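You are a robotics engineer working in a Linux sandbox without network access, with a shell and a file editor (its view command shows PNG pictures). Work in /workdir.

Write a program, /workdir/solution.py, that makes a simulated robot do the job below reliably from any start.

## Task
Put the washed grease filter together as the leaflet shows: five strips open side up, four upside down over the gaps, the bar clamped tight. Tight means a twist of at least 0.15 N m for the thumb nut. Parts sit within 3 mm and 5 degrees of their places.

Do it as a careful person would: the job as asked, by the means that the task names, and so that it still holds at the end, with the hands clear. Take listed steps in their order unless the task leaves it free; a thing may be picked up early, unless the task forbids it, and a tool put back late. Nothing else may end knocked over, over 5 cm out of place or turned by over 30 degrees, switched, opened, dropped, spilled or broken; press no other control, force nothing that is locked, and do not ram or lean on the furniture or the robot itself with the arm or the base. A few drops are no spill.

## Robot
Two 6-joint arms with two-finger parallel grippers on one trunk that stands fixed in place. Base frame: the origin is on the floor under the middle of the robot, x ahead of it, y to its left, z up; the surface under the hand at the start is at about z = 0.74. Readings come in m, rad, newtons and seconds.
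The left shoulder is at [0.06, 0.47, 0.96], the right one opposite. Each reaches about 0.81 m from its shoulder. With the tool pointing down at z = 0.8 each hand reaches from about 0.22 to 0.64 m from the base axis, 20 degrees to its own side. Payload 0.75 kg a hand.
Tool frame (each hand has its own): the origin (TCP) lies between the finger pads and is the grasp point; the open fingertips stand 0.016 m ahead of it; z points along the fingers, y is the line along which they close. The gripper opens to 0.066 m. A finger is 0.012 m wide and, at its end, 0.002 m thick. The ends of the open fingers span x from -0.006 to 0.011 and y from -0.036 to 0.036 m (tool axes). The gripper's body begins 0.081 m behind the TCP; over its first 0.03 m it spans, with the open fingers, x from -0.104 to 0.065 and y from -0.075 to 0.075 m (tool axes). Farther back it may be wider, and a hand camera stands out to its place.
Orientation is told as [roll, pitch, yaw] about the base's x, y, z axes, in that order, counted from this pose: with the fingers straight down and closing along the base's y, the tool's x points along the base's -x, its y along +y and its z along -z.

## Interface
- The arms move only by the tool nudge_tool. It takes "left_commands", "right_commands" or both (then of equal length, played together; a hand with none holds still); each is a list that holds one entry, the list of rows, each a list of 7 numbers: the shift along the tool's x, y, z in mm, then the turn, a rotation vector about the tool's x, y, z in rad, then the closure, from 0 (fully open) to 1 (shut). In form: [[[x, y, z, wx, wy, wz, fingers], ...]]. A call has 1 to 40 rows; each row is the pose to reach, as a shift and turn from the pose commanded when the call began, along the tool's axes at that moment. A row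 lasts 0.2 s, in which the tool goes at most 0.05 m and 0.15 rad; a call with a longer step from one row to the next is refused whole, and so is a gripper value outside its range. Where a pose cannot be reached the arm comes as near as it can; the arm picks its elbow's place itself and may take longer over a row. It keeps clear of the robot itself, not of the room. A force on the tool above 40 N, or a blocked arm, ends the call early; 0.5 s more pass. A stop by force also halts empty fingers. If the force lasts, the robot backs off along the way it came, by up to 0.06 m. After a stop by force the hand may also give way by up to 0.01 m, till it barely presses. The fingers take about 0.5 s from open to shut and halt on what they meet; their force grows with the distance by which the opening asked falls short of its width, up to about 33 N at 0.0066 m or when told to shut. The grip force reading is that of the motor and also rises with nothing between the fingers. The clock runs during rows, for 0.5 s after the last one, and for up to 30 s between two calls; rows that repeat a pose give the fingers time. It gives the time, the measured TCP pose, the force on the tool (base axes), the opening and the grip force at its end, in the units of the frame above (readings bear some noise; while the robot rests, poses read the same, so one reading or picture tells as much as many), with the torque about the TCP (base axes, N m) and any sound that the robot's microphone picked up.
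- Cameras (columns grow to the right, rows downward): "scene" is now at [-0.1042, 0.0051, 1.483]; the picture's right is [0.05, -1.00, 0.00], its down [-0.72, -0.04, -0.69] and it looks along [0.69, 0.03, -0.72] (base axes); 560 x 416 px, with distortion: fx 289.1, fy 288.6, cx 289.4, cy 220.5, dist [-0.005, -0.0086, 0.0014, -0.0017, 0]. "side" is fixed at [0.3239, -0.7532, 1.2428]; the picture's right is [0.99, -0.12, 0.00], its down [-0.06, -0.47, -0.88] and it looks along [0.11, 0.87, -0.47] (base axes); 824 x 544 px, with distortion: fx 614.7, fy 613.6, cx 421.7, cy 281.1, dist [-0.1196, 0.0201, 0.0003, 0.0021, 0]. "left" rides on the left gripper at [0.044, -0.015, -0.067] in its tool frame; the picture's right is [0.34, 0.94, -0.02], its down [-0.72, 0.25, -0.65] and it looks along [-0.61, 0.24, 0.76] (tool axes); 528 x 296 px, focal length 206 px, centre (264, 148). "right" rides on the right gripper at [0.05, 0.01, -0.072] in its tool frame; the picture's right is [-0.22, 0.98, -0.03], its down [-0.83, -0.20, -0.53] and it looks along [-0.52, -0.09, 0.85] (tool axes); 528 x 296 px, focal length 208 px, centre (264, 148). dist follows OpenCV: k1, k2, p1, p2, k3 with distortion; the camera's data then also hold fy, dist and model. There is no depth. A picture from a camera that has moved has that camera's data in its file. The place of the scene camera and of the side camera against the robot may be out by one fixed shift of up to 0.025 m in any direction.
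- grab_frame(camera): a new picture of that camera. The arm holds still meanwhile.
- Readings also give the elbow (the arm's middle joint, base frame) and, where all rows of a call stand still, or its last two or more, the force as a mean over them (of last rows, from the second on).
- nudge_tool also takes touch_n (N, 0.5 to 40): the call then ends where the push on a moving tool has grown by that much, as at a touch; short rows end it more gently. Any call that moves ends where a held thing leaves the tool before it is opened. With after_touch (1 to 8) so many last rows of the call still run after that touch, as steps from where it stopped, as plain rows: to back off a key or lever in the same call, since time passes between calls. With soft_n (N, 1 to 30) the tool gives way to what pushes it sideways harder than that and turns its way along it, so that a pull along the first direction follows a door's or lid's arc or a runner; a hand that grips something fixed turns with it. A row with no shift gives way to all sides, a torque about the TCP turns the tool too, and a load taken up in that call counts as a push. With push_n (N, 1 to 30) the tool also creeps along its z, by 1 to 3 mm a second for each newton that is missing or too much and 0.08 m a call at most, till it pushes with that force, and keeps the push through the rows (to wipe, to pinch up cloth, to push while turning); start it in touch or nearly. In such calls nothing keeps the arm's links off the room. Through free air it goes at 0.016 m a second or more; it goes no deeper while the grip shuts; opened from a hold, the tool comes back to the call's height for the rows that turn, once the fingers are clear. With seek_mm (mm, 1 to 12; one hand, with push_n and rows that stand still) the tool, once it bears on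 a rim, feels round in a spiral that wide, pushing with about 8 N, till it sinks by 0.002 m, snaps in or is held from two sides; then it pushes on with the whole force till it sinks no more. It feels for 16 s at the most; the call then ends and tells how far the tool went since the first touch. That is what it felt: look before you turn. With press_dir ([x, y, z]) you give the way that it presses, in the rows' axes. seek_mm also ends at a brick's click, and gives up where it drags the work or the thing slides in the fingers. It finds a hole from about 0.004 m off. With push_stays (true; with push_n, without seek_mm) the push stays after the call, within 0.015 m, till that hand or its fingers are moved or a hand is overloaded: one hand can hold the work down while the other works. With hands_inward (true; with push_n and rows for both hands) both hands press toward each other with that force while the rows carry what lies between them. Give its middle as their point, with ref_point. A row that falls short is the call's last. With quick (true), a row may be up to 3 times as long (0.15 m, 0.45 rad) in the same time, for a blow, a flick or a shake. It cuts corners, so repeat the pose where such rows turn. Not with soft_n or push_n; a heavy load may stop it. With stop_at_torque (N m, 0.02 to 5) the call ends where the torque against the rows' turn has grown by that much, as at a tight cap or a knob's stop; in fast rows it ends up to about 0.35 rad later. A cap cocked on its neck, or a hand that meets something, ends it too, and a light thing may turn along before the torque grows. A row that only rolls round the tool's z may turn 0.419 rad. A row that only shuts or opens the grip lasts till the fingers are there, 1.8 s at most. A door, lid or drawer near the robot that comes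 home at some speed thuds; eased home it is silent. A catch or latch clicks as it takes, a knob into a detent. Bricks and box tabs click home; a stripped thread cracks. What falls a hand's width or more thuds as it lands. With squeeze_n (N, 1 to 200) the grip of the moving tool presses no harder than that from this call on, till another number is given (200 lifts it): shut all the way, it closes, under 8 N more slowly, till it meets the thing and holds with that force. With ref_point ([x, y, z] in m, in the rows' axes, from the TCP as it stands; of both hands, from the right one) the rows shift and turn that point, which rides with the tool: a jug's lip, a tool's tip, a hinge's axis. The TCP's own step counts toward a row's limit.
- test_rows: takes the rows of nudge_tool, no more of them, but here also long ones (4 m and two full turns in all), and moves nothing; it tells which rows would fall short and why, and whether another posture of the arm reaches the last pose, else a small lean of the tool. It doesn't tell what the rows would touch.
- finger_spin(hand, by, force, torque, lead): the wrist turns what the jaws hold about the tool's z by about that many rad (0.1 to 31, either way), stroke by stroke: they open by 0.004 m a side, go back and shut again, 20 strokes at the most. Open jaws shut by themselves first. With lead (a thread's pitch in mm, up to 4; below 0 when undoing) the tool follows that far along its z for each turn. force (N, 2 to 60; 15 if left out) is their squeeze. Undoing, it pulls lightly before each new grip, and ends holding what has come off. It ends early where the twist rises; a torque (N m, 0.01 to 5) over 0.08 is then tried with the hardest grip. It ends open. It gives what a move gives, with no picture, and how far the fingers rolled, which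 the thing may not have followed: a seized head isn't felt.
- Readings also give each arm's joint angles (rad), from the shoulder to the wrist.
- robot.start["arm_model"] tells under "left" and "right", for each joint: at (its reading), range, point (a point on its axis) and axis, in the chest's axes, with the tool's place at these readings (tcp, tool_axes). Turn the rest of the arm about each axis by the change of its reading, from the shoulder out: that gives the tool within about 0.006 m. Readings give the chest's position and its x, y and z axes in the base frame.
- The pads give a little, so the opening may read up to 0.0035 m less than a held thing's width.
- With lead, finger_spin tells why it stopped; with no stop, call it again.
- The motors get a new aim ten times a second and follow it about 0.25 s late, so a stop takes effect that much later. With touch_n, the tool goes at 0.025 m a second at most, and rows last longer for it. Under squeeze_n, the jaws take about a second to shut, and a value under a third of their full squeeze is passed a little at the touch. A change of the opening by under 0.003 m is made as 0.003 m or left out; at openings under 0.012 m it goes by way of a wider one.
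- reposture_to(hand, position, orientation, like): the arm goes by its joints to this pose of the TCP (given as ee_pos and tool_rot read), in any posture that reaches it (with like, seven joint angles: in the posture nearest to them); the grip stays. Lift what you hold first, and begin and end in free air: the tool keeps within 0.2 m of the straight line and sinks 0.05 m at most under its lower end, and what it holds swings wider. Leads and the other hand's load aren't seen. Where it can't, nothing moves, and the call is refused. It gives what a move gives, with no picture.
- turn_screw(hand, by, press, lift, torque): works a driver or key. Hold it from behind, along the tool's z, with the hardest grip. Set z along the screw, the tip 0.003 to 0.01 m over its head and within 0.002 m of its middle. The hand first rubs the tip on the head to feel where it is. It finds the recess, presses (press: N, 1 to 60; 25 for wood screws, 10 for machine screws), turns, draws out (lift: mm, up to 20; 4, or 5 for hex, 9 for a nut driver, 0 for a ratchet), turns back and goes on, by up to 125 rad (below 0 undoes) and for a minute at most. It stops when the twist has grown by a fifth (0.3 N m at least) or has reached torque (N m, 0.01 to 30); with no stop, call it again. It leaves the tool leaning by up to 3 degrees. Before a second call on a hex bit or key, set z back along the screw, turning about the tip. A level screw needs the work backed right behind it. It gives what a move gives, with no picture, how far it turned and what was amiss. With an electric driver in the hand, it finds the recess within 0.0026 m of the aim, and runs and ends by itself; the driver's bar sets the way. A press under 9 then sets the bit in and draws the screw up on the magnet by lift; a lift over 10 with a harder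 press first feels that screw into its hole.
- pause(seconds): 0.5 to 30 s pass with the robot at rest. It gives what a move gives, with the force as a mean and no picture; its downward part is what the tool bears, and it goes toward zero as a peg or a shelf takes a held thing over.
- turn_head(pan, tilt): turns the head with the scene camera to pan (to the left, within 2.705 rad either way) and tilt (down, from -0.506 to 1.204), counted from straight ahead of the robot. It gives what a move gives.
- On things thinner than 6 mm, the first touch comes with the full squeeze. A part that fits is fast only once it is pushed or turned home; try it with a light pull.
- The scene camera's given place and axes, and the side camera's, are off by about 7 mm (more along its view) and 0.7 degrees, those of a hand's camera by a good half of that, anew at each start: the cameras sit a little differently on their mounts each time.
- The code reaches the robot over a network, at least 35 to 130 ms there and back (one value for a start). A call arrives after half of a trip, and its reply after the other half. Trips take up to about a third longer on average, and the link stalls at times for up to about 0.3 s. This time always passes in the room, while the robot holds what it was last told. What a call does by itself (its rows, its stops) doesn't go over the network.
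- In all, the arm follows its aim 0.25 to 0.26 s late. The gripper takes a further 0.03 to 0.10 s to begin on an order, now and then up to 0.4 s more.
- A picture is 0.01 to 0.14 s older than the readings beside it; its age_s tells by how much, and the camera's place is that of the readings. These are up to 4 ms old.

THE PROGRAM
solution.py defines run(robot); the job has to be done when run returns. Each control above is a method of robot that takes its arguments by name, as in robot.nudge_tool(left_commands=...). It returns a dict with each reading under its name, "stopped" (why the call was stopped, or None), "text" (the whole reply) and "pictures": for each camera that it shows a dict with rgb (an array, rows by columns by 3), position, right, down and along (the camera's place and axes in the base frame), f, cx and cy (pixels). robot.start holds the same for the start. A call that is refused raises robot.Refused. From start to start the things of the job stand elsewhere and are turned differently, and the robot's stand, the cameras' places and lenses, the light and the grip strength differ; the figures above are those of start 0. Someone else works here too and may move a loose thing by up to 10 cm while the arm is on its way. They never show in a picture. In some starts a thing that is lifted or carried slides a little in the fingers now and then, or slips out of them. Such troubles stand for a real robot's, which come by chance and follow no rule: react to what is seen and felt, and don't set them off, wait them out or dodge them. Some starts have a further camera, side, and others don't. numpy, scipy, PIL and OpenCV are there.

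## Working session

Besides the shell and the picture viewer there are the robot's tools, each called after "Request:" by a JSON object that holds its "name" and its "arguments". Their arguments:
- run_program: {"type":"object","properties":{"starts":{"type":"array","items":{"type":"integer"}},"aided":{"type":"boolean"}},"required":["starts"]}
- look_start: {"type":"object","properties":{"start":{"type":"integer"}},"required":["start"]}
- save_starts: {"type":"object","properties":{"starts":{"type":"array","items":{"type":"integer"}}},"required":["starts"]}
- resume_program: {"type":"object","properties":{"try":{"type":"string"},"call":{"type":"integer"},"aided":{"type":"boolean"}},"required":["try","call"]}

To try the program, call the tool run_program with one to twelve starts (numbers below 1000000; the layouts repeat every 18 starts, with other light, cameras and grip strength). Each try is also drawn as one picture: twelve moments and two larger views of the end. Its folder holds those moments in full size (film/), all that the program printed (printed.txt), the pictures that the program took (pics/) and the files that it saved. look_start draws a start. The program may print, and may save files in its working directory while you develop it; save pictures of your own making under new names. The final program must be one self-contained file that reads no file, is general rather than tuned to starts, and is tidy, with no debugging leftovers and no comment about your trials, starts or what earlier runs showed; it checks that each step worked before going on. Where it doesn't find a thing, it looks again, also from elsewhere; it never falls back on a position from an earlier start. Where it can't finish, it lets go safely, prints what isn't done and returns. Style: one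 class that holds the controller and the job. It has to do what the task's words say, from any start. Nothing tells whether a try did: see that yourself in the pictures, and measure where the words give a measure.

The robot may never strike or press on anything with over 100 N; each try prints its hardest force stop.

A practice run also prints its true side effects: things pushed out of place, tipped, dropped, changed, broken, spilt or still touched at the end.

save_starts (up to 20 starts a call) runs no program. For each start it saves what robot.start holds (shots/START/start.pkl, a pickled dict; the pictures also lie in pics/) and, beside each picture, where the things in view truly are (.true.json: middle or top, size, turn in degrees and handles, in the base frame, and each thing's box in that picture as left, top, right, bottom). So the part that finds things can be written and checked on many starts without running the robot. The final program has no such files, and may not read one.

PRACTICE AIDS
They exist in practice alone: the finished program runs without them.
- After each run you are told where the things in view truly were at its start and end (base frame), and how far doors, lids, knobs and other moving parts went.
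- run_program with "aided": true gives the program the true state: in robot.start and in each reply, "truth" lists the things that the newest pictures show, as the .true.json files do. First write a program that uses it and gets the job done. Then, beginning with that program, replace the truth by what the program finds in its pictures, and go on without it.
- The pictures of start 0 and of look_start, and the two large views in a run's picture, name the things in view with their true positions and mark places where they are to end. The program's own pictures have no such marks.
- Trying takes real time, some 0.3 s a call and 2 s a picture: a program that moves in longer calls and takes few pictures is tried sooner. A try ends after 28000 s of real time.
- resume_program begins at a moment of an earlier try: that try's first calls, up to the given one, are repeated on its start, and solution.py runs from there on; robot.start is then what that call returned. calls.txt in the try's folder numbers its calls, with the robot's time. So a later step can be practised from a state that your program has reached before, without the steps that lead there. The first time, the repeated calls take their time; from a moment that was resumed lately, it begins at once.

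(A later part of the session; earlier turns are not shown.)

```bash
cd /workdir && sed -n 345,470p src/a_geometry.py; sed -n 1,100p src/b_vision.py
```

```text
def lattice(solid, spacing):
    return np.array(list(itertools.product(
        *(np.linspace(a, b, int((b - a) / spacing) + 2) for a, b in solid.T))))


@functools.cache
def hand_points(gap):
    """Points on a hand's surface, the fingertips' first."""
    points = [(TIP[0] + x, side * (gap / 2 + y), TIP[2] - back)
              for back in (0, 0.003, 0.006, 0.009, 0.012, 0.016, 0.02, 0.026, 0.034, 0.045, 0.06)
              for x in (-0.0048 - 0.36 * back, 0, 0.0048 + 0.21 * back)
              for y in (0, 0.0022 + 0.43 * back) for side in (-1, 1)]
    return np.concatenate([points, *(lattice(hull[[0, -1]], 0.04) for hull in body_hulls())])


def distances(points, pose, solids):
    """How far points are from the nearest of some boxes; below nought inside."""
    local = np.moveaxis(apply(inverse(pose), points), -1, 0)
    outside = ([np.abs(x - (a + b) / 2) - (b - a) / 2 for x, a, b in zip(local, *solid)]
               for solid in solids)
    return np.min([np.max(sides, axis=0) for sides in outside], axis=0)


def placed(poses, points):
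    """The points as each of many poses places them."""
    poses = np.asarray(poses)
    return points @ poses[..., :3, :3].swapaxes(-1, -2) + poses[..., None, :3, 3]


def footprint(shape, spacing=0.016):
    return lattice(shape.bounds * (1, 1, 0), spacing)[::2]


def outline(thing):
    return apply(thing.pose, footprint(thing.shape))


def middle(thing):
    return apply(thing.pose, thing.shape.bounds.mean(0))


def ground_gap(points, thing):
    """The least distance, seen from above, of each row of points from a thing."""
    column = thing.shape.bounds + [[0, 0, -1], [0, 0, 1]]
    return distances(points, level_at(thing.pose, 0.75), [column]).min(-1)


def grasps_at(places, depths, headings, width, slant=0.0, spare=0.0075):
    """Tool poses in a part's axes, with the fingertips some depth under a place. Where the hand
    comes in at a sideways slant, the part squares up to the fingers as they close."""
    attitudes = [(lean, 0) for lean in (0, -0.16, 0.16, -0.32, 0.32, -0.48, 0.48, -0.68, 0.68)]
    attitudes += [(0, roll) for roll in (-slant, slant) if slant]
    grasps = []
    for (x, y, top, cost), depth, angle in itertools.product(places, depths, headings):
        place = shift(x, y, top - depth) @ turn(z=angle)
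        for lean, roll in attitudes:
            tool = turn(y=lean) @ DOWN @ shift(*-TIP)
            grasps.append(Record(
                pose=place @ tool, approach=place @ turn(x=roll) @ tool, lean=lean, depth=depth,
                width=width, opening=width + spare,
                cost=cost + 7 * lean ** 2 + 1.2 * (depth < depths[0]) + COST.slant * bool(roll)))
    return grasps


def kinds_of(size):
    """For each kind of part its shape, its grasps and the turns that leave it as it is."""
    half, full = (0, np.pi), np.arange(16) * np.pi / 8

    def along_strip(y, cost):
        return [(size * x, size * y, size * 2 * STRIP.z, cost + 900 * x * x)
                for x in np.arange(-3, 4) * 0.015]

    across = grasps_at(along_strip(0, 0), (0.011, 0.007), half, size * STRIP.width, 0.2)
    by_wall = grasps_at(along_strip(-STRIP.y, COST.pinch) + along_strip(STRIP.y, COST.pinch),
                        (0.011, 0.007), half, 0.0013, 0.35, 0.0112)
    by_grip = grasps_at([(size * x, 0, size * BAR.grip_top, 3000 * x * x)
                         for x in np.arange(-2, 3) * 0.01],
                        (0.016, 0.01), half, size * 2 * BAR.grip_y, 0.3, 0.01)
    by_rim = grasps_at([(0, 0, size * NUT.top, 0)], (0.01, 0.006), full, size * 2 * NUT.r, 0, 0.011)
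    by_end = grasps_at([(size * side * FRAME.stud_x, size * y, size * FRAME.top, 200 * y * y)
                        for side in (-1, 1) for y in (-0.07, -0.05, -0.03, 0.03, 0.05, 0.07)],
                       (0.0062,), (-np.pi / 2, np.pi / 2), size * (FRAME.x - FRAME.inner_x))
    return {name: Record(name=name, shape=shape, grasps=grasps, turns=[turn(z=a) for a in turns],
                         costs=np.array([grasp.cost for grasp in grasps]),
                         wrists=np.array([wrist_of(grasp.pose) for grasp in grasps]),
                         hands=np.array([apply(g.approach, hand_points(g.opening))
                                         for g in grasps]))
            for name, shape, grasps, turns in (
                ("lower strip", strip_shape(size), across + by_wall, half),
                ("upper strip", strip_shape(size, np.pi), across, half),
                ("bar", bar_shape(size), by_grip, half),
                ("nut", nut_shape(size), by_rim, full),
                ("frame", frame_shape(size), by_end, (0,)))}


def way_in(depth, tilt, slip, wiggle):
    """A part's poses on its way into a seat, in the seat's axes. A strip is tilted one way or the
    other: it dips one end in and slips that up to the wall, so that the other end goes clear."""
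    marks = np.cumsum([0, 3, 13 if wiggle else 3, 3, 2])
    courses = ((-slip - 0.002, -slip - 0.002, slip, slip, 0),
               (0.01, 0, -0.001, -0.01, -0.01) if tilt else (0.005, 0, -0.003, -0.007, -0.008),
               (0.07, 0.07, 0.07, 0.05, 0.05), wiggle * np.array([0, 0.4, 1, 0, 0]))
    way = []
    for k in range(marks[-1] + 1):
        x, z, pitch, radius = (np.interp(k, marks, course) for course in courses)
        way.append(shift(tilt * x if tilt else radius * np.cos(k), radius * np.sin(k), depth + z)
                   @ turn(y=tilt * pitch))
    return np.array(way + [shift(z=-0.002)])


def seats_of(size):
    """The parts' places in the frame in the leaflet's order, and how deep each goes in."""
    rows = (("lower strip", np.arange(-2, 3) * PITCH, FRAME.lower, FRAME.top),
            ("upper strip", np.arange(-1.5, 2) * PITCH, FRAME.upper, FRAME.top),
            ("bar", [0], FRAME.bar, FRAME.stud_top),
            ("nut", [-FRAME.stud_x, FRAME.stud_x], FRAME.thread, FRAME.stud_top))
    return [Record(name=name, depth=size * (mouth - z), part=None, turned=0.0, twist=0.0,
                   pose=shift(size * x, 0, size * z) @ turn(z=np.pi / 2 * ("strip" in name)))
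            for name, places, z, mouth in rows for x in places]


# ---------------------------------------------------------------- pictures

def view_of(picture):
    """A picture without distortion, with its camera."""
    focal = np.array([picture["f"], picture.get("fy", picture["f"])])
    centre = np.array([picture["cx"], picture["cy"]]) - 0.5
    rgb = np.ascontiguousarray(picture["rgb"])
    if picture.get("dist") is not None:
        matrix = np.array([[focal[0], 0, centre[0]], [0, focal[1], centre[1]], [0, 0, 1]])
        rgb = cv2.undistort(rgb, matrix, np.array(picture["dist"], float))
    lab = cv2.cvtColor(rgb.astype(np.float32) / 255, cv2.COLOR_RGB2Lab)
    gain = np.clip(70 / max(np.percentile(lab[..., 0], 85), 1), 0.8, 2.0)
    axes = Rotation.from_matrix(np.c_[picture["right"], picture["down"], picture["along"]])
    return Record(lab=lab * np.float32(gain * np.array([1, 1.5, 1.5])), focal=focal, centre=centre,
                  pose=rigid(axes.as_matrix(), picture["position"]),
                  free=np.ones(lab.shape[:2], np.uint8), field=None)


def project(view, points):
    """Pixels of points given in the camera's axes."""
    return points[..., :2] / np.maximum(points[..., 2:], 1e-3) * view.focal + view.centre


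def pixels_of(view, points):
    return project(view, apply(inverse(view.pose), points))


def read(image, pixels, method=cv2.INTER_LINEAR):
    pixels = np.float32(pixels)
    return cv2.remap(image, pixels[..., 0], pixels[..., 1], method, borderMode=cv2.BORDER_REPLICATE)


def in_sight(view, pixels):
    size = np.array(view.free.shape[::-1])
    inner = np.clip(np.rint(pixels), 3, size - 4).astype(int)
    return (np.abs(inner - pixels) <= 0.5).all(-1) & (view.free[inner[..., 1], inner[..., 0]] > 0)


def blank_out(view, hulls):
    """Marks what lies behind these convex bodies as unseen."""
    for hull in hulls:
        points = apply(inverse(view.pose), hull)
        if points[:, 2].mean() > 0:
            outline = cv2.convexHull(np.int32(np.rint(project(view, points))))
            cv2.fillConvexPoly(view.free, outline, 0)
            cv2.polylines(view.free, [outline], True, 0, 8)


def without(view, hull):
    """A copy of a view with one more body blanked out."""
    view = Record(**{**vars(view), "free": view.free.copy(), "field": None})
    blank_out(view, [hull])
    return view


def doubled(normals):
    return np.c_[normals[:, 0] ** 2 - normals[:, 1] ** 2, 2 * normals.prod(1)]


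def edge_field(view):
    """For each pixel the edge's strength, 0 to 1, as a vector at twice the angle of its normal."""
    if view.field is None:
        smooth = cv2.GaussianBlur(view.lab, (0, 0), 0.7)
        gx, gy = cv2.Sobel(smooth, -1, 1, 0) / 8, cv2.Sobel(smooth, -1, 0, 1) / 8
        field = np.dstack([(gx * gx - gy * gy).sum(2), 2 * (gx * gy).sum(2)])
        field = cv2.GaussianBlur(field, (0, 0), 0.7)
        view.field = field * (view.free / (norm(field) + 5.0))[..., None]
    return view.field


def hidden(points, eye, shape):
    """Which points the shape hides from the eye, all in the shape's axes."""
    rays = eye - points
    rays = np.where(np.abs(rays) < 1e-9, 1e-9, rays)
    a = (shape.solids[:, 0] + 1.5e-4 - points[:, None]) / rays[:, None]
    b = (shape.solids[:, 1] - 1.5e-4 - points[:, None]) / rays[:, None]
    covered = (np.maximum(a, b).min(2).clip(max=1) > np.minimum(a, b).max(2).clip(min=0)).any(1)
    for x, radius, foot, top in shape.rods:
        a, b = (np.array([[foot + 1.5e-4], [top - 1.5e-4]]) - points[:, 2]) / rays[:, 2]
        enter, leave = np.minimum(a, b).clip(min=0), np.maximum(a, b).clip(max=1)
        start, way = points[:, :2] - (x, 0), rays[:, :2]
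        nearest = np.clip(-(start * way).sum(1) / (way * way).sum(1), enter, leave)
        covered |= (leave > enter) & (norm(start + nearest[:, None] * way) < 0.97 * radius)
    return covered


def edge_samples(view, shape, pose, others=(), spacing=6):
    """Points on the edges that the view shows, in the shape's axes, their directions and edges."""
    to_camera = inverse(view.pose) @ pose
    eye, edges = inverse(to_camera)[:3, 3], [shape.edges]
    for x, radius, foot, top in shape.rods:
        a, b = radius * unit(np.array([-eye[1], eye[0] - x]))
        edges.append([[(x + s * a, s * b, foot), (x + s * a, s * b, top)] for s in (-1, 1)])
    edges = np.concatenate(edges)
    ends = apply(to_camera, edges)
    depth = np.maximum(ends[..., 2], 0.05)
    length = norm(np.diff(ends[..., :2] / depth[..., None], axis=1)[:, 0]) * view.focal[0]
    counts = np.clip(np.ceil(length / spacing - 0.25), 0, 150).astype(int)
    index = np.repeat(np.arange(len(edges)), counts)
    t = (np.arange(len(index)) - (np.cumsum(counts) - counts)[index] + 0.5) / counts[index]
```

```bash
cd /workdir && cat src/c_job.py src/d_motion.py
```

```text
class Setback(Exception):
    """A step did not work out; the job looks again and goes on from what it finds."""


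class FilterAssembly:
    def __init__(self, robot):
        self.robot, self.reading = robot, robot.start
        self.arms = {}
        for hand in HANDS:
            read_pose = self.read_pose(hand)
            mount = inverse(read_pose) @ view_of(robot.start["pictures"][hand]).pose
            self.arms[hand] = Record(
                chain=chain_of(robot.start, hand), offsets=np.zeros(6),
                told_mount=mount, mount=mount, fingers=None,
                command=read_pose, closure=0.0, bias=np.zeros(6), lead=np.zeros(6),
                part=None, grasp=None, hold=None, refuge=None)
        self.size = self.level = self.frame = self.board = self.kinds = None
        self.parts, self.seats, self.phantoms, self.mishaps = [], [], [], []

    # ------------------------------------------------------------ readings

    def read_pose(self, hand):
        rotation = Rotation.from_euler("xyz", self.reading[f"{hand}_tool_rot"]).as_matrix()
        return rigid(rotation, self.reading[f"{hand}_ee_pos"]) @ DOWN

    def angles(self, hand, pose=None):
        near = np.array(self.reading[f"{hand}_joint angles"])[JOINTS]
        return backward(self.arms[hand].chain, self.read_pose(hand) if pose is None else pose, near)

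    def tool(self, hand):
        """Where the tool truly is."""
        arm = self.arms[hand]
        return forward(arm.chain, self.angles(hand) + arm.offsets)

    def nearest_hand(self, pose):
        return "left" if pose[1, 3] > 0 else "right"

    def gap(self, hand):
        return self.reading[f"{hand}_finger_gap"]

    def look(self, hand):
        """A new picture of a hand's camera, with the hands blanked out."""
        arm = self.arms[hand]
        view = view_of(self.robot.grab_frame(camera=hand)["pictures"][hand])
        view.hand, view.angles = hand, self.angles(hand, view.pose @ inverse(arm.told_mount))
        view.tool = forward(arm.chain, view.angles + arm.offsets)
        view.pose = view.tool @ arm.mount
        view.at = len(getattr(self.robot, 'log', ())) - 1  #D
        view.tools = {hand: view.tool, OTHER[hand]: self.tool(OTHER[hand])}
        blank_out(view, [apply(view.tool, hull) for hull in finger_hulls(self.gap(hand))])
        blank_out(view, [apply(self.tool(OTHER[hand]), hull)
                         for hull in finger_hulls(self.gap(OTHER[hand])) + body_hulls()])
        return view

    def look_with_both(self):
        return [self.look(hand) for hand in HANDS]

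    # ------------------------------------------------------------ calibration

    def calibrate_fingers(self, hand):
        arm, view = self.arms[hand], self.look(hand)
        view.pose, view.free[:] = arm.told_mount, 1
        fit = fit_fingers(view, self.gap(hand))
        if fit.score < 0.55:
            raise Setback(f"the {hand} camera doesn't show its fingers clearly")
        arm.mount = arm.fingers = inverse(fit.pose) @ arm.told_mount

    def spot_frame(self, view, level, sizes):
        """The best fit of the frame anywhere in one view, and its size."""
        plan = plan_view([view], ((0.15, 0.8), (-0.45, 0.55)), level + FRAME.top, 0.003)
        fits = [(search([view], frame_shape(size), shift(z=level) @ pose,
                        spread(0.01, 0.008, 0.01, 0.03), draws=500), size)
                for size in sizes for pose in rectangles(plan, size * FRAME.x, size * FRAME.y, 8)]
        return max(fits, key=lambda entry: entry[0].score * (entry[0].count > 90))

    def adjust(self, views, guess):
        """Fits joint offsets, camera mounts and the frame to its sightings; gives each view the
        spread within which it should show the frame."""
        per_arm = np.r_[0.02, 0.02, 0.02, 0.05, 0.04, 0.05, [0.0005] * 3, [0.005] * 3]
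        scales = np.r_[per_arm, per_arm, 0.02, 0.02, 0.015, 0.02, 0.03]

        def assume(values):
            values = values * scales
            for arm, own in zip(self.arms.values(), values[:24].reshape(2, 12)):
                arm.offsets = own[:6]
                arm.mount = shift(*TIP) @ from_vector(own[6:]) @ shift(*-TIP) @ arm.fingers
            self.frame.pose = guess.pose @ shift(*values[24:27]) @ turn(z=values[27])
            self.size = guess.size + values[28]
            for view in views:
                arm = self.arms[view.hand]
                view.pose = forward(arm.chain, view.angles + arm.offsets) @ arm.mount
            poses = np.array([inverse(view.pose) @ self.frame.pose for view in views])
            poses[:, :3, 3] /= self.size
            return poses

        def misfits(values):
            rows = [values]
            for view, pose in zip(views, assume(values)):
                if view.sighting:
                    miss = view.sighting.weight @ to_vector(inverse(view.sighting.pose) @ pose)
                    view.misfit = norm(miss)
                    rows.append(miss * np.sqrt(np.log1p(miss @ miss / 16) * 16 / (miss @ miss)))
            return np.concatenate(rows)

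        result = least_squares(misfits, guess.values, ftol=1e-3, max_nfev=12)
        guess.values = result.x
        root = np.linalg.cholesky(np.linalg.inv(result.jac.T @ result.jac))
        varied = np.array([assume(result.x + 0.1 * column) for column in root.T])
        for k, (view, pose) in enumerate(zip(views, assume(result.x))):
            moves = 10 * np.array([to_vector(inverse(pose) @ other) for other in varied[:, k]]).T
            moves = np.c_[moves, 1.5 * self.play(view, self.frame.pose)]
            view.root = np.linalg.cholesky(moves @ moves.T)
        self.frame.shape = frame_shape(self.size)

    def play(self, view, pose):
        """How far what calibration leaves over may shift a pose seen in this view."""
        wrist = view.pose @ inverse(self.arms[view.hand].mount) @ shift(z=-WRIST)
        return adjoint(inverse(pose) @ wrist) @ spread(0.0004, 0.0004, 0.002, 0.003)

    def sight_frame(self, view, draws):
        fit = search([view], self.frame.shape, self.frame.pose, view.root, draws=draws)
        view.sighting, view.score = None, fit.score * (fit.count > 100)
        if view.score > 0.6:
            play = self.play(view, fit.pose)
            covariance = np.linalg.inv(fit.information + np.eye(6)) + play @ play.T
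            pose = inverse(view.pose) @ fit.pose
            pose[:3, 3] /= self.size
            view.sighting = Record(pose=pose, weight=np.linalg.inv(np.linalg.cholesky(covariance)))

    def calibrate(self, views):
        guess = Record(pose=self.frame.pose, size=self.size, values=np.zeros(29))
        for view in views:
            view.sighting = None
        for trusted, draws in ((1, 5000), (4, 2000), (None, 600), (None, 100)):
            self.adjust(views, guess)
            for view in views:
                self.sight_frame(view, draws)
            if draws == 5000: DEBUG(np.array([view.score for view in views]))  #D
            for hand in HANDS if trusted else ():
                own = sorted((view for view in views if view.hand == hand), key=lambda v: -v.score)
                for view in own[trusted:]:
                    view.sighting = None
        self.adjust(views, guess)
        for hand in HANDS:
            if sum(view.hand == hand and view.misfit < 6 for view in views if view.sighting) < 6:
                raise Setback(f"the {hand} camera's sightings of the frame don't agree")
        DEBUG('misfit', np.array([v.misfit if v.sighting else -1 for v in views]).round(1), 'size', self.size)  #D

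    # ------------------------------------------------------------ moving

    def send(self, hand, aims, may_stop=False, **options):
        """Commands these poses, one a row, and tells whether the arm went through them all."""
        arm = self.arms[hand]
        for first in range(0, len(aims), 20):
            rows = [[*(to_vector(inverse(arm.command) @ aim) * np.repeat([1000, 1], 3)).tolist(),
                     arm.closure] for aim in aims[first:first + 20]]
            self.reading = self.robot.nudge_tool(**{f"{hand}_commands": [rows]}, **options)
            arm.command = aims[first + len(rows) - 1]
            trouble = self.reading["stopped"] or next(
                (why for name, why in self.reading.items() if "out of reach" in name), None)
            if 'sound' in self.reading['text'] or 'heard' in self.reading['text']: DEBUG('   SOUND', [l for l in self.reading['text'].split('\n') if 'sound' in l or 'heard' in l])  #D
            if trouble:
                arm.command = self.read_pose(hand)
                if may_stop:
                    return False
                raise Setback(f"the {hand} arm stopped short: {trouble}")
        return True

    def withdraw(self, hand):
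        """Goes straight up, and learns the commanded pose anew after a call that ended early."""
        arm = self.arms[hand]
        pose = shift(z=np.clip(1.0 - arm.command[2, 3], 0, 0.05)) @ arm.command
        self.send(hand, line(arm.command, pose), may_stop=True)
        self.reposture(hand, self.within_reach(hand, self.read_pose(hand), REACH))

    def within_reach(self, hand, pose, reach):
        way = self.arms[hand].chain.points[1] - wrist_of(pose)
        return shift(*unit(way) * max(norm(way) - reach, 0)) @ pose

    def reposture(self, hand, pose):
        """Goes by the joints, after which the commanded pose is known for certain."""
        orientation = Rotation.from_matrix((pose @ DOWN)[:3, :3]).as_euler("xyz")
        self.reading = self.robot.reposture_to(hand=hand, position=pose[:3, 3].tolist(),
                                               orientation=orientation.tolist(),
                                               like=list(self.reading[f"{hand}_joint angles"]))
        self.arms[hand].command, self.arms[hand].bias = pose, np.zeros(6)

    def set_gap(self, hand, gap, may_stop=False):
        arm = self.arms[hand]
        arm.closure = float(max(1 - gap / OPEN, 0))
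        self.send(hand, [arm.command] * 2, may_stop)

    def aims(self, hand, way, leads):
        """The poses to command for these true joint angles, each reached from a given side."""
        arm = self.arms[hand]
        aims = [arm.command]
        for angles, arm.lead in zip(way, leads):
            sag, trail = give(arm.chain, angles)
            start = aims[-1]
            angles = angles - arm.offsets - arm.bias - sag + arm.lead * trail
            aim = forward(arm.chain, np.clip(angles, *(arm.chain.limits + (0.01, -0.01)).T))
            move = to_vector(inverse(start) @ aim)
            count = int(max(norm(move[:3]) / 0.035, norm(move[3:]) / 0.14)) + 1
            aims += [between(start, aim, (k + 1) / count) for k in range(count)]
        return aims[1:]

    def follow(self, hand, poses, **options):
        """Leads the tool through true poses, making up for the joints' sag and friction."""
        arm = self.arms[hand]
        way, leads = [self.angles(hand) + arm.offsets], [arm.lead]
        for pose in poses:
            angles = backward(arm.chain, self.within_reach(hand, pose, FULL_REACH), way[-1])
            leads.append(np.clip(leads[-1] + (angles - way[-1]) / 0.003, -1, 1))
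            way.append(angles)
        return self.send(hand, self.aims(hand, way[1:], leads[1:]), **options)

    def settle(self, hand, pose, within, points=(TIP,), tries=5):
        """Brings points of the tool to their places, within so much along the fingers' gap, across
        it and up. Every joint comes in from the side that a way down goes on from, so that
        friction acts alike each time."""
        arm, pose = self.arms[hand], self.within_reach(hand, pose, FULL_REACH)
        angles = backward(arm.chain, pose, self.angles(hand))
        lead = np.where(backward(arm.chain, shift(z=-0.01) @ pose, angles) - angles > -0.001, 1, -1)
        back = angles - lead * (0.003, 0.006, 0.005, 0.005, 0.005, 0.005)
        for attempt in range(tries):
            self.send(hand, self.aims(hand, [back, back, angles], [-lead, -lead, lead]))
            miss = apply(self.tool(hand), points) - apply(pose, points)
            if norm(miss @ level_at(pose, 0)[:3, :3] / within).max() < 1 + attempt / tries:
                break
            excess = self.angles(hand) + arm.offsets - angles
            arm.bias = np.clip(arm.bias + excess / min(attempt + 1.4, 3), -0.02, 0.02)
        DEBUG('   settle', attempt + 1, (miss * 1000).ravel().round(1))  #D

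    def posture(self, hand, pose, reach=REACH):
        arm = self.arms[hand]
        angles = posture(arm.chain, pose, reach, JOINT_MARGINS)
        if angles is None or not in_range(arm.chain, angles - arm.offsets, JOINT_MARGINS):
            return None
        as_read = forward(arm.chain, angles - arm.offsets)
        room = body_clearance(placed([pose, as_read], hand_points(OPEN))).min()
        return angles if room > 0 else None

    def load_points(self, hand):
        """Points on a hand and on what it holds, in the tool's axes."""
        arm, points = self.arms[hand], hand_points(self.gap(hand))
        if arm.part is None:
            return points
        return np.r_[points, apply(arm.hold, corners(arm.part.shape.bounds))]

    def travel(self, hand, goal):
        """Goes up, across and down to a pose, and keeps what the hand holds level on the way."""
        arm, start, points = self.arms[hand], self.tool(hand), self.load_points(hand)
        angles = posture(arm.chain, goal, FULL_REACH + 0.004, -0.01)
        if angles is None:
            raise Setback(f"the {hand} arm can't reach where it should go")
        change = angles - self.angles(hand)
        whole = goal @ inverse(start)
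        swing = np.arctan2(whole[1, 0] - whole[0, 1], whole[0, 0] + whole[1, 1])
        swing += 2 * np.pi * np.rint((HANDS[hand] * (change[5] - change[0]) - swing) / (2 * np.pi))
        lean = to_vector(turn(z=-swing) @ whole)[3:]
        floor = max(apply(part.pose, corners(part.shape.bounds))[:, 2].max()
                    for part in self.things(arm.part)) + (0.012 if self.seats else 0.05)
        steps = max(norm((goal - start)[:3, 3]) / 0.028, np.hypot(swing, norm(lean)) / 0.12)
        way = []
        for share in np.linspace(0, 1, int(steps) + 2):
            pose = turn(z=share * swing) @ turn(*share * lean) @ start
            pose[:3, 3] = start[:3, 3] + share * (goal - start)[:3, 3]
            pose[2, 3] += max(floor - apply(pose, points)[:, 2].min(), 0)
            pose[2, 3] += max(-self.leaflet_clearance(apply(pose, points)), 0)
            pose[0, 3] += max(0.01 - body_clearance(apply(pose, points)), 0)
            way.append(pose)
        if norm((goal - start)[:2, 3]) < 0.015 and abs(swing) < 0.2:
            way = [start]
        self.follow(hand, line(start, way[0]) + way + line(way[-1], goal))

    def vantage(self, hand, target, offset, yaw):
        """A tool pose from which the camera sees target, from about that offset."""
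        arm = self.arms[hand]
        upright = turn(z=yaw) @ DOWN
        sight = (upright @ arm.mount)[:3, :3] @ unit(np.array([0, -0.35, 0.94]))
        eye = np.array(target) + offset
        for _ in range(14):
            axis = np.cross(sight, unit(target - eye))
            pose = turn(*unit(axis) * np.arcsin(norm(axis))) @ upright
            pose[:3, 3] = eye - (pose @ arm.mount)[:3, 3]
            way = (wrist_of(pose) - arm.chain.points[1]) * (1, 1, 0)
            if norm(way) > 0.15 and way[0] > 0.09 and self.posture(hand, pose) is not None:
                return pose
            eye += 0.02 * unit(np.array([0.35, 0.3 * HANDS[hand], eye[2]]) - eye)
        return None

    def tour(self, hand, stations):
        """Takes a picture from each (target, offset, yaw) that the arm can get to."""
        poses = [pose for pose in (self.vantage(hand, *station) for station in stations)
                 if pose is not None]
        views = []
        while poses:
            here = inverse(self.tool(hand))
            poses.sort(key=lambda pose: -norm(to_vector(here @ pose) * (4, 4, 4, 1, 1, 1)))
            self.travel(hand, poses.pop())
            views.append(self.look(hand))
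        return views

    def park(self, hand):
        pose = parking_pose(hand)
        if norm((self.tool(hand) - pose)[:3, 3]) > 0.05:
            self.travel(hand, pose)

    def park_both(self):
        for hand in HANDS:
            self.park(hand)

    def watch(self, hand, target, *clear_of):
        """Puts a hand where its camera sees target, away from where the other is and will be."""
        side, other = HANDS[hand], OTHER[hand]
        away = max([0.29] + [0.28 + side * (pose[1, 3] - target[1]) for pose in clear_of])
        pose = self.vantage(hand, target, (-0.06, side * away, 0.26), -side * 1.3)
        if pose is None:
            self.park(hand)
        elif norm((self.tool(hand) - pose)[:3, 3]) > 0.03:
            if side * (pose - self.tool(other))[1, 3] < 0.18:
                self.park(other)
            self.travel(hand, pose)
```

```bash
cd /workdir && cat src/e_find.py src/f_plan.py
```

```text
    # ------------------------------------------------------------ finding things

    def things(self, *but):
        return [thing for thing in (self.frame, *self.parts) if all(thing is not b for b in but)]

    def lying(self):
        return self.things(self.frame, *(arm.part for arm in self.arms.values()))

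    def loose(self, name=None):
        return [part for part in self.things(self.frame, *(seat.part for seat in self.seats))
                if name in (None, part.kind.name)]

    def neighbours(self, part, *but):
        """The things that stay behind when this one is moved."""
        return self.loose() if part is self.frame else self.things(part, *but)

    def height_over_ground(self, points):
        return np.minimum(distances(points, self.board.pose, self.board.shape.solids),
                          points[..., 2] - self.level + BOARD.z)

    def seat_pose(self, seat):
        return self.frame.pose @ seat.pose

    def lies_in(self, part, seat):
        """Whether a part is down in a seat of its kind, if maybe off its middle."""
        offset = inverse(self.seat_pose(seat)) @ part.pose
        height = apply(offset, corners(part.shape.bounds)[::2])[:, 2].max()
        return part.kind.name == seat.name and norm(offset[:2, 3]) < 0.006 and height < 0.006

    def leaflet_clearance(self, points):
        """The least height of points over the leaflet, which leans back from behind the board."""
        if self.board is None:
            return 1.0
        along, across, height = np.moveaxis(apply(inverse(self.board.pose), points), -1, 0)
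        behind = across * np.sign(self.board.pose[0, 1]) - self.board.shape.bounds[1, 1]
        return np.min(height + 0.03 - 1.2 * behind, axis=-1, initial=1.0,
                      where=(behind > 0) & (np.abs(along) < 0.27))

    def find_frame(self):
        """Finds the frame roughly, with the head's camera or else with a hand's."""
        sizes, level = (0.86, 0.92, 0.98, 1.04), 0.75
        looks = ((0.1, 0.9, None), (-0.1, 1.0, None), (0, 0.9, "left"), (0, 0.9, "right"))
        for pan, tilt, hand in looks:
            self.reading = self.robot.turn_head(pan=pan, tilt=tilt)
            if hand:
                aim = np.r_[np.mean(WORK_AREA, axis=1), level]
                self.reposture(hand, self.vantage(hand, aim, (-0.1, 0, 0.42), 0))
                view = self.look(hand)
                self.reposture(hand, parking_pose(hand))
            else:
                view = view_of(self.robot.grab_frame(camera="scene")["pictures"]["scene"])
            fit, size = self.spot_frame(view, level, sizes)
            if fit.score > 0.64:
                return shift(*fit.pose[:3, 3]) @ turn(z=heading(fit.pose) % np.pi), size
        raise Setback("the filter's frame is nowhere to be seen")

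    def get_ready(self):
        """Calibrates both arms on the frame and learns the size of the parts."""
        for hand, side in HANDS.items():
            self.reposture(hand, shift(0.36, 0.25 * side, 1.03) @ DOWN)
            self.calibrate_fingers(hand)
            self.reposture(hand, parking_pose(hand))
        pose, self.size = self.find_frame()
        self.frame, views = Record(pose=pose, shape=frame_shape(self.size)), []
        for hand, side in HANDS.items():
            views += self.tour(hand, [
                (pose[:3, 3] + (0, side * aside, 0.02), (x, side * y, z), side * yaw)
                for aside, x, y, z, yaw in CALIBRATION_VIEWS])
            self.park(hand)
        self.calibrate(views)
        self.level = self.frame.pose[2, 3]
        self.kinds, self.seats = kinds_of(self.size), seats_of(self.size)
        self.frame.kind = self.kinds["frame"]

    def fit_frame(self, views, doubt):
        """Follows the frame to where the views show it, and gives the proof."""
        frame, others = self.frame, self.lying()
        root = spread(doubt, 0.0005, 0.002, 5 * doubt)
        fit = search(views, frame.shape, frame.pose, root, others)
        was = frame.pose  #D
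        self.move_frame_to(level_at(fit.pose, self.level))
        self.note = fit.count, (to_vector(inverse(was) @ fit.pose) * 1000).round(1)[[0, 1, 5]]  #D
        return support(views, frame.shape, fit.pose, others)

    def track_frame(self, views, doubt=0.0025):
        proof = self.fit_frame(views, doubt)
        DEBUG('   frame %.2f' % proof, *self.note)  #D
        if proof < 0.45:
            raise Setback("the frame isn't where it was")

    def refind_frame(self, views):
        plan = plan_view(views, WORK_AREA, self.level + self.size * FRAME.top, 0.003)
        fits = []
        for pose in [self.frame.pose] + rectangles(plan, *self.frame.shape.bounds[1, :2], 6):
            self.move_frame_to(level_at(pose, self.level))
            near = best_views(views, self.frame.shape, self.frame.pose, 4)
            fits.append((self.fit_frame(near, 0.004), self.frame.pose))
        proof, pose = max(fits, key=lambda fit: fit[0])
        self.move_frame_to(pose)
        DEBUG('   refind', np.round([f[0] for f in fits], 2))  #D
        if proof < 0.33:
            raise Setback("the frame is lost from sight")

    def around(self, part):
        return [thing for thing in self.things(part) if norm(middle(thing) - middle(part)) < 0.25]

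    def near_an_edge(self, part):
        points = outline(part)
        return (np.abs(ground_gap(points[:, None], self.board)).min() < 0.012
                or any(ground_gap(points, thing) < 0.003 for thing in self.things(part)))

    def locate(self, views, part, slant=1.0, draws=1500):
        """Fits a loose part, as lying flat if that fits about as well. A strip that fits only
        fairly is also tried as rolled over an edge."""
        others, (length, _, top) = self.around(part), part.shape.bounds[1]
        root = (spread(0.004, 0.005, 0.25, 0.001) if part.kind.name == "nut" else
                np.diag([0.012, 0.005, 0.005, 0.08 * slant, 0.005 * slant / length, 0.03]))
        part.pose = search(views, part.shape, part.pose, root, others, draws).pose
        part.proof = support(views, part.shape, part.pose, others)
        if "strip" in part.kind.name and 0.5 < part.proof < 0.75 and self.near_an_edge(part):
            guesses = [(part.pose @ shift(z=top / 2) @ turn(x=roll) @ shift(z=-top / 2), root)
                       for roll in (-0.35, 0.35)]
            proof, pose = best_fit(views, part.shape, guesses, others, 0)
            if proof > part.proof + 0.04:
                part.pose, part.proof = pose, proof
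        feet = outline(part)[:, 2]
        for height in (self.level, self.level - BOARD.z):
            if part.proof > 0.45 and np.abs(feet + 0.001 - height).max() < 0.007:
                pose = search(views, part.shape, level_at(part.pose, height),
                              spread(0.002, 0.0001, 0.001, 0.01), others, 300).pose
                proof = support(views, part.shape, pose, others)
                if proof > part.proof - 0.1:
                    part.pose, part.proof = pose, max(proof, part.proof)

    def relocate(self, views, part):
        """Fits a known part, as unmoved if that fits about as well."""
        guess = part.pose, spread(0.002, 0.0005, 0.003, 0.01)
        proof, pose = best_fit(views, part.shape, [guess], self.around(part), 0)
        self.locate(views, part)
        if proof > part.proof - 0.04:
            part.pose, part.proof = pose, proof

    def move_frame_to(self, pose):
        for seat in self.seats:
            if seat.part:
                seat.part.pose = pose @ inverse(self.frame.pose) @ seat.part.pose
        self.frame.pose = pose

    def find_board(self, views):
        """Finds the board's long sides and then its ends. Its hue shows through the empty frame."""
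        plan, fits = plan_view(views, WORK_AREA, self.level), []
        hue = plan.colour[..., 1:] / (plan.colour[..., :1] + 16)
        column, row = np.int32((self.frame.pose[:2, 3] - plan.corner) / plan.cell)
        unlike = norm(hue - np.median(hue[row - 20:row + 20, column - 20:column + 20], (0, 1)))
        unlike = unlike.clip(max=np.median(unlike))
        for angle in heading(self.frame.pose) + np.arange(-0.4, 0.4, 0.004):
            warp, _ = turned(plan, angle)
            sides = best_pair(warp(line_evidence(plan, angle)), warp(unlike),
                              2 * BOARD.y / plan.cell)
            fits.append((*sides, angle))
        _, near, far, angle = max(fits)
        warp, place = turned(plan, angle)
        _, first, last = best_pair(warp(line_evidence(plan, angle + np.pi / 2))[near:far].T,
                                   warp(unlike)[near:far].T, 2 * BOARD.x / plan.cell)
        pose = shift(*place((first + last) / 2, (near + far) / 2), self.level) @ turn(z=angle)
        shape = board_shape((last - first) * plan.cell / 2, (far - near) * plan.cell / 2)
        self.board = Record(pose=pose, shape=shape)

    def candidates(self, views, names, lift):
        """Fits of these kinds of part wherever the views suggest one that far over the board."""
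        found, proposals = [], {}
        for name in names:
            kind = self.kinds[name]
            x, y, top = kind.shape.bounds[1].round(4)
            if (x, y) not in proposals:
                rim = (0.1 if name == "bar" else 0.85) * top
                plan = plan_view(views, WORK_AREA, self.level + lift + rim)
                proposals[x, y] = (dark_spots(plan, x, 25) if name == "nut"
                                   else rectangles(plan, x, y, 15 if name == "bar" else 70))
            for pose in proposals[x, y]:
                outside = ground_gap(pose[None, :3, 3], self.board)
                height = self.level + lift - BOARD.z * np.clip(0.5 + outside / (2 * x), 0, 1)
                part = Record(kind=kind, shape=kind.shape, pose=shift(z=height) @ pose, relays=0)
                near = best_views(views, kind.shape, part.pose, 4)
                if outside < 0.15 and near:
                    self.locate(near, part, *((2.5, 1500) if lift else (1, 500)))
                    part.proof *= self.plausibility(views, part) * (0.95 if lift else 1)
                    found.append(part)
        return found

    def plausibility(self, views, part):
        """Under one for a strip seen the wrong way up, or a part where one was sought in vain."""
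        misses = sum(name == part.kind.name and norm(place - middle(part)) < 0.008
                     for name, place in self.phantoms)
        return right_way_up(views, part) * 0.88 ** misses

    def rests(self, part):
        """Whether a part would lie on something with both halves, and isn't sunk in the ground."""
        points = footprint(part.shape, 0.005) * (0.6 if part.kind.name == "nut" else 1)
        halves, points = np.outer((-1, 1), points[:, 0]) > -0.015, apply(part.pose, points)
        ground = self.height_over_ground(points)
        gaps = np.min([ground] + [distances(points, thing.pose, self.bulk(thing))
                                  for thing in self.things(part)], axis=0)
        return ground.min() > -0.005 and all(gaps[half].min() < 0.0065 for half in halves)

    def overlaps(self, part):
        """Whether a part would take up room that the ground or something else already has.
        An open and a closed strip can hook into each other."""
        core = apply(part.pose, lattice(part.shape.solids[0] if part.kind.name == "bar" else
                                        part.shape.bounds + [[0.003], [-0.003]], 0.006))
        return (self.height_over_ground(core) < -0.002).mean() > 0.1 or any(
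            (distances(core, thing.pose, self.bulk(thing)) < 0).mean()
            > (0.3 if {thing.kind.name, part.kind.name} == {"lower strip", "upper strip"} else 0.1)
            for thing in self.things(part))

    def bulk(self, thing):
        shape = thing.shape
        return shape.blocks if thing.kind.name in ("frame", "bar") else shape.bounds[None]

    def missing(self, name):
        return (sum(seat.name == name for seat in self.seats)
                - sum(part.kind.name == name for part in self.parts))

    def take_stock(self):
        """Looks the whole work place over and lists the loose parts anew."""
        views = []
        for hand, side in HANDS.items():
            self.park(OTHER[hand])
            views += self.tour(hand, [(np.r_[x, side * y, self.level], (ahead, 0, 0.3), side * yaw)
                                      for x, y, ahead, yaw in SURVEY_VIEWS])
        self.refind_frame(views)
        if self.board is None:
            self.find_board(views)
        self.review(best_views(views, self.frame.shape, self.frame.pose, 5))
        before = self.loose()
        self.find_parts(views, before)
        doubtful = [part for part in self.loose()
                    if part.proof < 0.66 or np.ptp([*outline(part)[:, 2], self.level]) > 0.003]
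        DEBUG('stock', *['%s %.2f %s' % (p.kind.name[0], p.proof, ERR(self, p)) for p in self.loose()], sep='\n   ')  #D
        for part in sorted(doubtful, key=lambda part: part.pose[1, 3]):
            hand = self.nearest_hand(part.pose)
            self.park(OTHER[hand])
            views += self.tour(hand, [(middle(part), aside * part.pose[:3, 1] + (0, 0, 0.18), 0.0)
                                      for aside in (-0.08, 0.08)])
        if doubtful:
            self.find_parts(views, before, self.loose())
            DEBUG('restock', *['%s %.2f %s' % (p.kind.name[0], p.proof, ERR(self, p)) for p in self.loose()], sep='\n   ')  #D

    def find_parts(self, views, before, hints=()):
        """Looks for the missing parts where they were, on the board and, if some aren't clear,
        on other things."""
        known = [seat.part for seat in self.seats if seat.part]
        self.parts, found = list(known), []
        for part in (*before, *hints):
            again = Record(**vars(part))
            self.relocate(best_views(views, part.shape, part.pose, 4), again)
            bonus = 1.08 if len(found) < len(before) else 1
            again.proof *= bonus * self.plausibility(views, again)
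            found.append(again)
        names = [name for name in self.kinds if self.missing(name) > 0]
        for lift in (0, 0.014, 0.028):
            self.parts = list(known)
            found += self.candidates(views, names, lift)
            waiting = [part for part in found if part.proof > 0.5]
            while waiting := [part for part in waiting
                              if self.missing(part.kind.name) > 0 and not self.overlaps(part)]:
                waiting.sort(key=lambda part: part.proof * (1 if self.rests(part) else 0.72))
                self.parts.append(waiting.pop())
            names = [name for name in names if self.missing(name) > 0
                     or any(part.proof < 0.66 for part in self.loose(name))]

    # ------------------------------------------------------------ planning

    def reaches(self, kind, poses):
        """Which grasps of a part are within the arms' length, by hand, pose and grasp."""
        wrists = placed(poses, kind.wrists)
        return np.array([norm(wrists - arm.chain.points[1]) < REACH for arm in self.arms.values()])

    def crowding(self, kind, pose, things, grasps=slice(None)):
        """For each grasp a cost for how near these things are to the hand; infinite if too near."""
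        points = apply(pose, kind.hands[grasps])
        room = self.height_over_ground(points) + 0.001
        for thing in things:
            if ground_gap(pose[None, :3, 3], thing) < 0.2:
                room = np.minimum(room, distances(points, thing.pose, thing.shape.blocks))
        tips, rest = room[..., :12].min(-1), room.min(-1)
        cost = 900 * (0.002 - tips).clip(min=0) + 1100 * (0.001 - rest).clip(min=0)
        clear = (self.leaflet_clearance(points) > 0) & (body_clearance(points) > 0)
        return np.where((tips > -0.001) & (rest > -0.0025) & clear, cost, np.inf)

    def pick_costs(self, part, *ignored):
        """The cost of taking a part from where it lies, by hand and grasp."""
        kind = part.kind
        costs = kind.costs + self.crowding(kind, part.pose, self.neighbours(part, *ignored))
        for wrist in self.mishaps:
            apart = norm(apply(part.pose, kind.wrists) - wrist)
            costs += COST.mishap * np.exp(-(apart / 0.02) ** 2)
        wrists = [wrist_of(part.pose @ grasp.approach) for grasp in kind.grasps]
        return np.array([np.where(norm(wrists - arm.chain.points[1]) < REACH, costs, np.inf)
                         for arm in self.arms.values()])

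    def place_costs(self, kind, goals, seat=None):
        """Nought where a grasp will do at a goal, else infinite, by hand, goal, turn and grasp."""
        fine = self.reaches(kind, np.asarray(goals)[..., None, :, :] @ np.array(kind.turns))
        if seat and seat.name == "nut":
            fine &= np.array([grasp.lean == 0 for grasp in kind.grasps])
        if seat and seat.name == "lower strip" and abs(seat.pose[0, 3]) > 1.5 * PITCH * self.size:
            inward = np.array([g.pose[1, 3] for g in kind.grasps]) * np.sign(seat.pose[0, 3])
            fine &= np.array([inward, -inward]) > 0.01
        return np.where(fine, np.float32(0), np.float32(np.inf))

    def plan_move(self, part, goal, seat=None):
        """The easiest way for one hand to bring a part to goal, or None."""
        costs = part.picks[:, None] + self.place_costs(part.kind, goal, seat)
        best, limit = None, np.inf
        for index in np.argsort(costs, axis=None, kind="stable"):
            side, turning, k = np.unravel_index(index, costs.shape)
            cost, hand, grasp = costs.flat[index], list(HANDS)[side], part.kind.grasps[k]
            if cost >= limit:
                break
            end = goal @ part.kind.turns[turning]
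            ends = [self.posture(hand, pose)
                    for pose in (part.pose @ grasp.approach, end @ grasp.pose)]
            if ends[0] is not None and ends[1] is not None:
                cost += 0.08 * abs(ends[0][5] - ends[1][5]) + 0.02 * abs(ends[1][5])
                if not seat:
                    cost += self.crowding(part.kind, end, self.neighbours(part), k)
                if cost < limit:
                    best = Record(part=part, hand=hand, grasp=grasp, goal=end, seat=seat, cost=cost)
                    limit = cost
        return best

    def plan_first(self, part, goals, costs, seats=()):
        """A move to the cheapest of these goals that turns out to be possible, and from which the
        part can go on to one of the seats."""
        for index in np.argsort(costs)[:min(40, np.isfinite(costs).sum())]:
            move = self.plan_move(part, goals[index])
            if move and seats:
                there = Record(kind=part.kind, pose=move.goal)
                there.picks = self.pick_costs(there, part)
                if not any(self.plan_move(there, self.seat_pose(seat), seat) for seat in seats):
                    continue
            if move:
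                move.cost = costs[index]
                return move
        return None

    def free_spots(self, kind, things):
        """Poses on the board in which a part lies clear of these things, and a cost for each."""
        places = apply(self.board.pose, lattice(
            self.board.shape.bounds * (1, 1, 0) + [[0.03, 0.03, 0], [-0.03, -0.03, 0]], 0.02)[::2])
        turns = [turn(z=a) for a in np.arange(1 if kind.name == "nut" else 8) * np.pi / 8]
        spots = np.array([rigid(self.frame.pose[:3, :3], (*place[:2], self.level)) @ turning
                          for place in places for turning in turns])
        points = placed(spots, footprint(kind.shape))
        overhang = distances(points, self.board.pose, self.board.shape.solids).max(-1)
        room = np.min([ground_gap(points, thing) for thing in things] + [np.ones(len(spots))], 0)
        fine = (room > 0.012) & (overhang < 0.2 * kind.shape.bounds[1, 0])
        fine &= spots[:, 0, 3] > DECK.front + 0.1
        return spots[fine], (30 * (0.035 - room).clip(min=0) + 30 * overhang)[fine]

    def plan_relay(self, part, seats):
        """A move that lays a part down where it is easy to take on to one of the seats."""
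        kind = part.kind
        spots, costs = self.free_spots(kind, self.things(part))
        onward = [self.place_costs(kind, self.seat_pose(seat), seat) for seat in seats]
        onward = np.min(onward, (0, 2)) + kind.costs
        costs += np.where(self.reaches(kind, spots), onward[:, None], np.inf).min((0, 2))
        costs += 0.6 * (self.place_costs(kind, spots).min(2) + part.picks[:, None]).min((0, 2))
        costs += COST.relay * (1 + part.relays) + norm((spots - part.pose)[:, :3, 3])
        return self.plan_first(part, spots, costs, seats)

    def plan_clearing(self, part, avoid=()):
        """A move that lays a part down nearby, away from some more places."""
        spots, costs = self.free_spots(part.kind, self.things(part) + list(avoid))
        costs += (self.place_costs(part.kind, spots).min(2) + part.picks[:, None]).min((0, 2))
        costs += np.where(self.reaches(part.kind, spots), part.kind.costs, np.inf).min((0, 2))
        return self.plan_first(part, spots, costs + 4 * norm((spots - part.pose)[:, :3, 3]))

    def work_left(self, frames):
        """For each of these poses of the frame, about what filling its open seats would cost."""
        total = np.zeros(len(frames))
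        moved = [Record(pose=pose, shape=self.frame.shape) for pose in frames]
        for stage, seats in enumerate(self.stages()):
            kind, parts = self.kinds[seats[0].name], self.loose(seats[0].name)
            if not parts:
                continue
            spots, _ = self.free_spots(kind, self.loose())
            shared = (self.reaches(kind, spots) & (kind.costs < COST.easy)).any(2).all(0)
            points = placed(spots[shared], footprint(kind.shape, 0.05))
            relay = [COST.relay if (ground_gap(points, other) > 0.02).any() else np.inf
                     for other in moved]
            picks = [np.where([[ground_gap(outline(part), other) > 0.018] for other in moved],
                              self.pick_costs(part, self.frame)[:, None], part.picks[:, None])
                     for part in parts]
            pairs = np.zeros((len(frames), len(seats), len(parts)))
            for row, seat in enumerate(seats):
                place = self.place_costs(kind, frames @ seat.pose, seat).min(2)
                for column, pick in enumerate(picks):
                    pairs[:, row, column] = np.minimum((place + pick).min((0, 2)),
                                                       (place + kind.costs).min((0, 2)) + relay)
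            if stage == 0:
                total += pairs.min((1, 2)).clip(max=40)
            for k, costs in enumerate(pairs.clip(max=COST.out_of_reach)):
                total[k] += (0.4 if stage else 1) * costs[linear_sum_assignment(costs)].sum()
        return total

    def plan_slide(self, needed):
        """A move that slides the frame to where the work is easier, or clears its way there."""
        frame, loose = self.frame, self.loose()
        steps = 0.02 * np.array(list(itertools.product(range(-14, 15), range(-4, 5))))
        steps = steps[np.abs(steps[:, 1]) <= 0.02 + 0.5 * np.abs(steps[:, 0])]
        frames = np.array([frame.pose @ shift(*step) for step in steps])
        work, here = self.work_left(frames), norm(steps).argmin()
        staying = np.inf if needed else work[here]
        overhang = distances(placed(frames, corners(frame.shape.bounds)[::2]), self.board.pose,
                             self.board.shape.solids).max(-1)
        costs = work + COST.slide + norm(steps * (6, 15))
        costs += (self.place_costs(frame.kind, frames).min(2) + frame.picks[:, None]).min((0, 2))
        costs[(overhang > max(0.01, overhang[here])) | (norm(steps) < 0.03)] = np.inf
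        sweeps = [[Record(pose=between(frame.pose, pose, share), shape=frame.shape)
                   for share in (0.3, 0.65, 1)] for pose in frames]
        prints = [outline(part) for part in loose]
        margins = [min(0.01, ground_gap(points, frame) - 0.003) for points in prints]
        blockers = [[part for part, points, margin in zip(loose, prints, margins)
                     if any(ground_gap(points, swept) < margin for swept in sweep)]
                    for sweep in sweeps]
        costs += [(COST.relay + 1) * len(parts) for parts in blockers]
        for k in np.argsort(costs)[:min(10, (costs < staying).sum())]:
            move = (self.plan_clearing(blockers[k][0], sweeps[k]) if blockers[k]
                    else self.plan_move(frame, frames[k]))
            if move:
                return move
        return None

    def stages(self):
        """The open seats, kind by kind in the leaflet's order."""
        open_seats = [seat for seat in self.seats if seat.part is None]
        return [list(seats) for _, seats in itertools.groupby(open_seats, lambda seat: seat.name)]

    def plan_tidying(self, seats):
        """A move for the topmost part that lies in the frame or on something, if there is one."""
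        strays = [part for part in self.loose() if ground_gap(outline(part), self.frame) < -0.005
                  or outline(part)[:, 2].max() > self.level + 0.012]
        for part in sorted(strays, key=lambda part: -middle(part)[2]):
            part.picks = self.pick_costs(part)
            seat = next((seat for seat in seats if self.lies_in(part, seat)), None)
            move = seat and self.plan_move(part, self.seat_pose(seat), seat)
            if move := move or self.plan_clearing(part):
                return move
        return None

    def plan_next(self):
        """The next move: a part into its seat if that is easy, else what makes it easier."""
        seats = self.stages()[0]
        if move := self.plan_tidying(seats):
            return move
        parts = self.loose(seats[0].name)
        if not parts:
            raise Setback(f"no loose {seats[0].name} is to be seen")
        for part in parts:
            part.picks = self.pick_costs(part)
        moves = [self.plan_move(part, self.seat_pose(seat), seat)
                 for part in parts for seat in seats]
        if easy := [move for move in moves if move and move.cost < COST.easy]:
            centre = middle(self.frame)
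            return min(easy, key=lambda move: move.cost + 6 * norm(middle(move.part) - centre))
        for thing in [self.frame] + self.loose():
            thing.picks = self.pick_costs(thing)
        moves = list(filter(None, moves + [self.plan_relay(part, seats) for part in parts]))
        slide = self.plan_slide(needed=not moves)
        if slide or moves:
            return slide or min(moves, key=lambda move: move.cost)
        for thing in self.loose():
            gaps = [ground_gap(outline(part), thing) for part in parts if part is not thing]
            if min(gaps, default=1) < 0.02 and (move := self.plan_clearing(thing)):
                return move
        self.phantoms += [(part.kind.name, middle(part)) for part in parts]
        raise Setback(f"neither hand can bring the next {seats[0].name} to its place")
```

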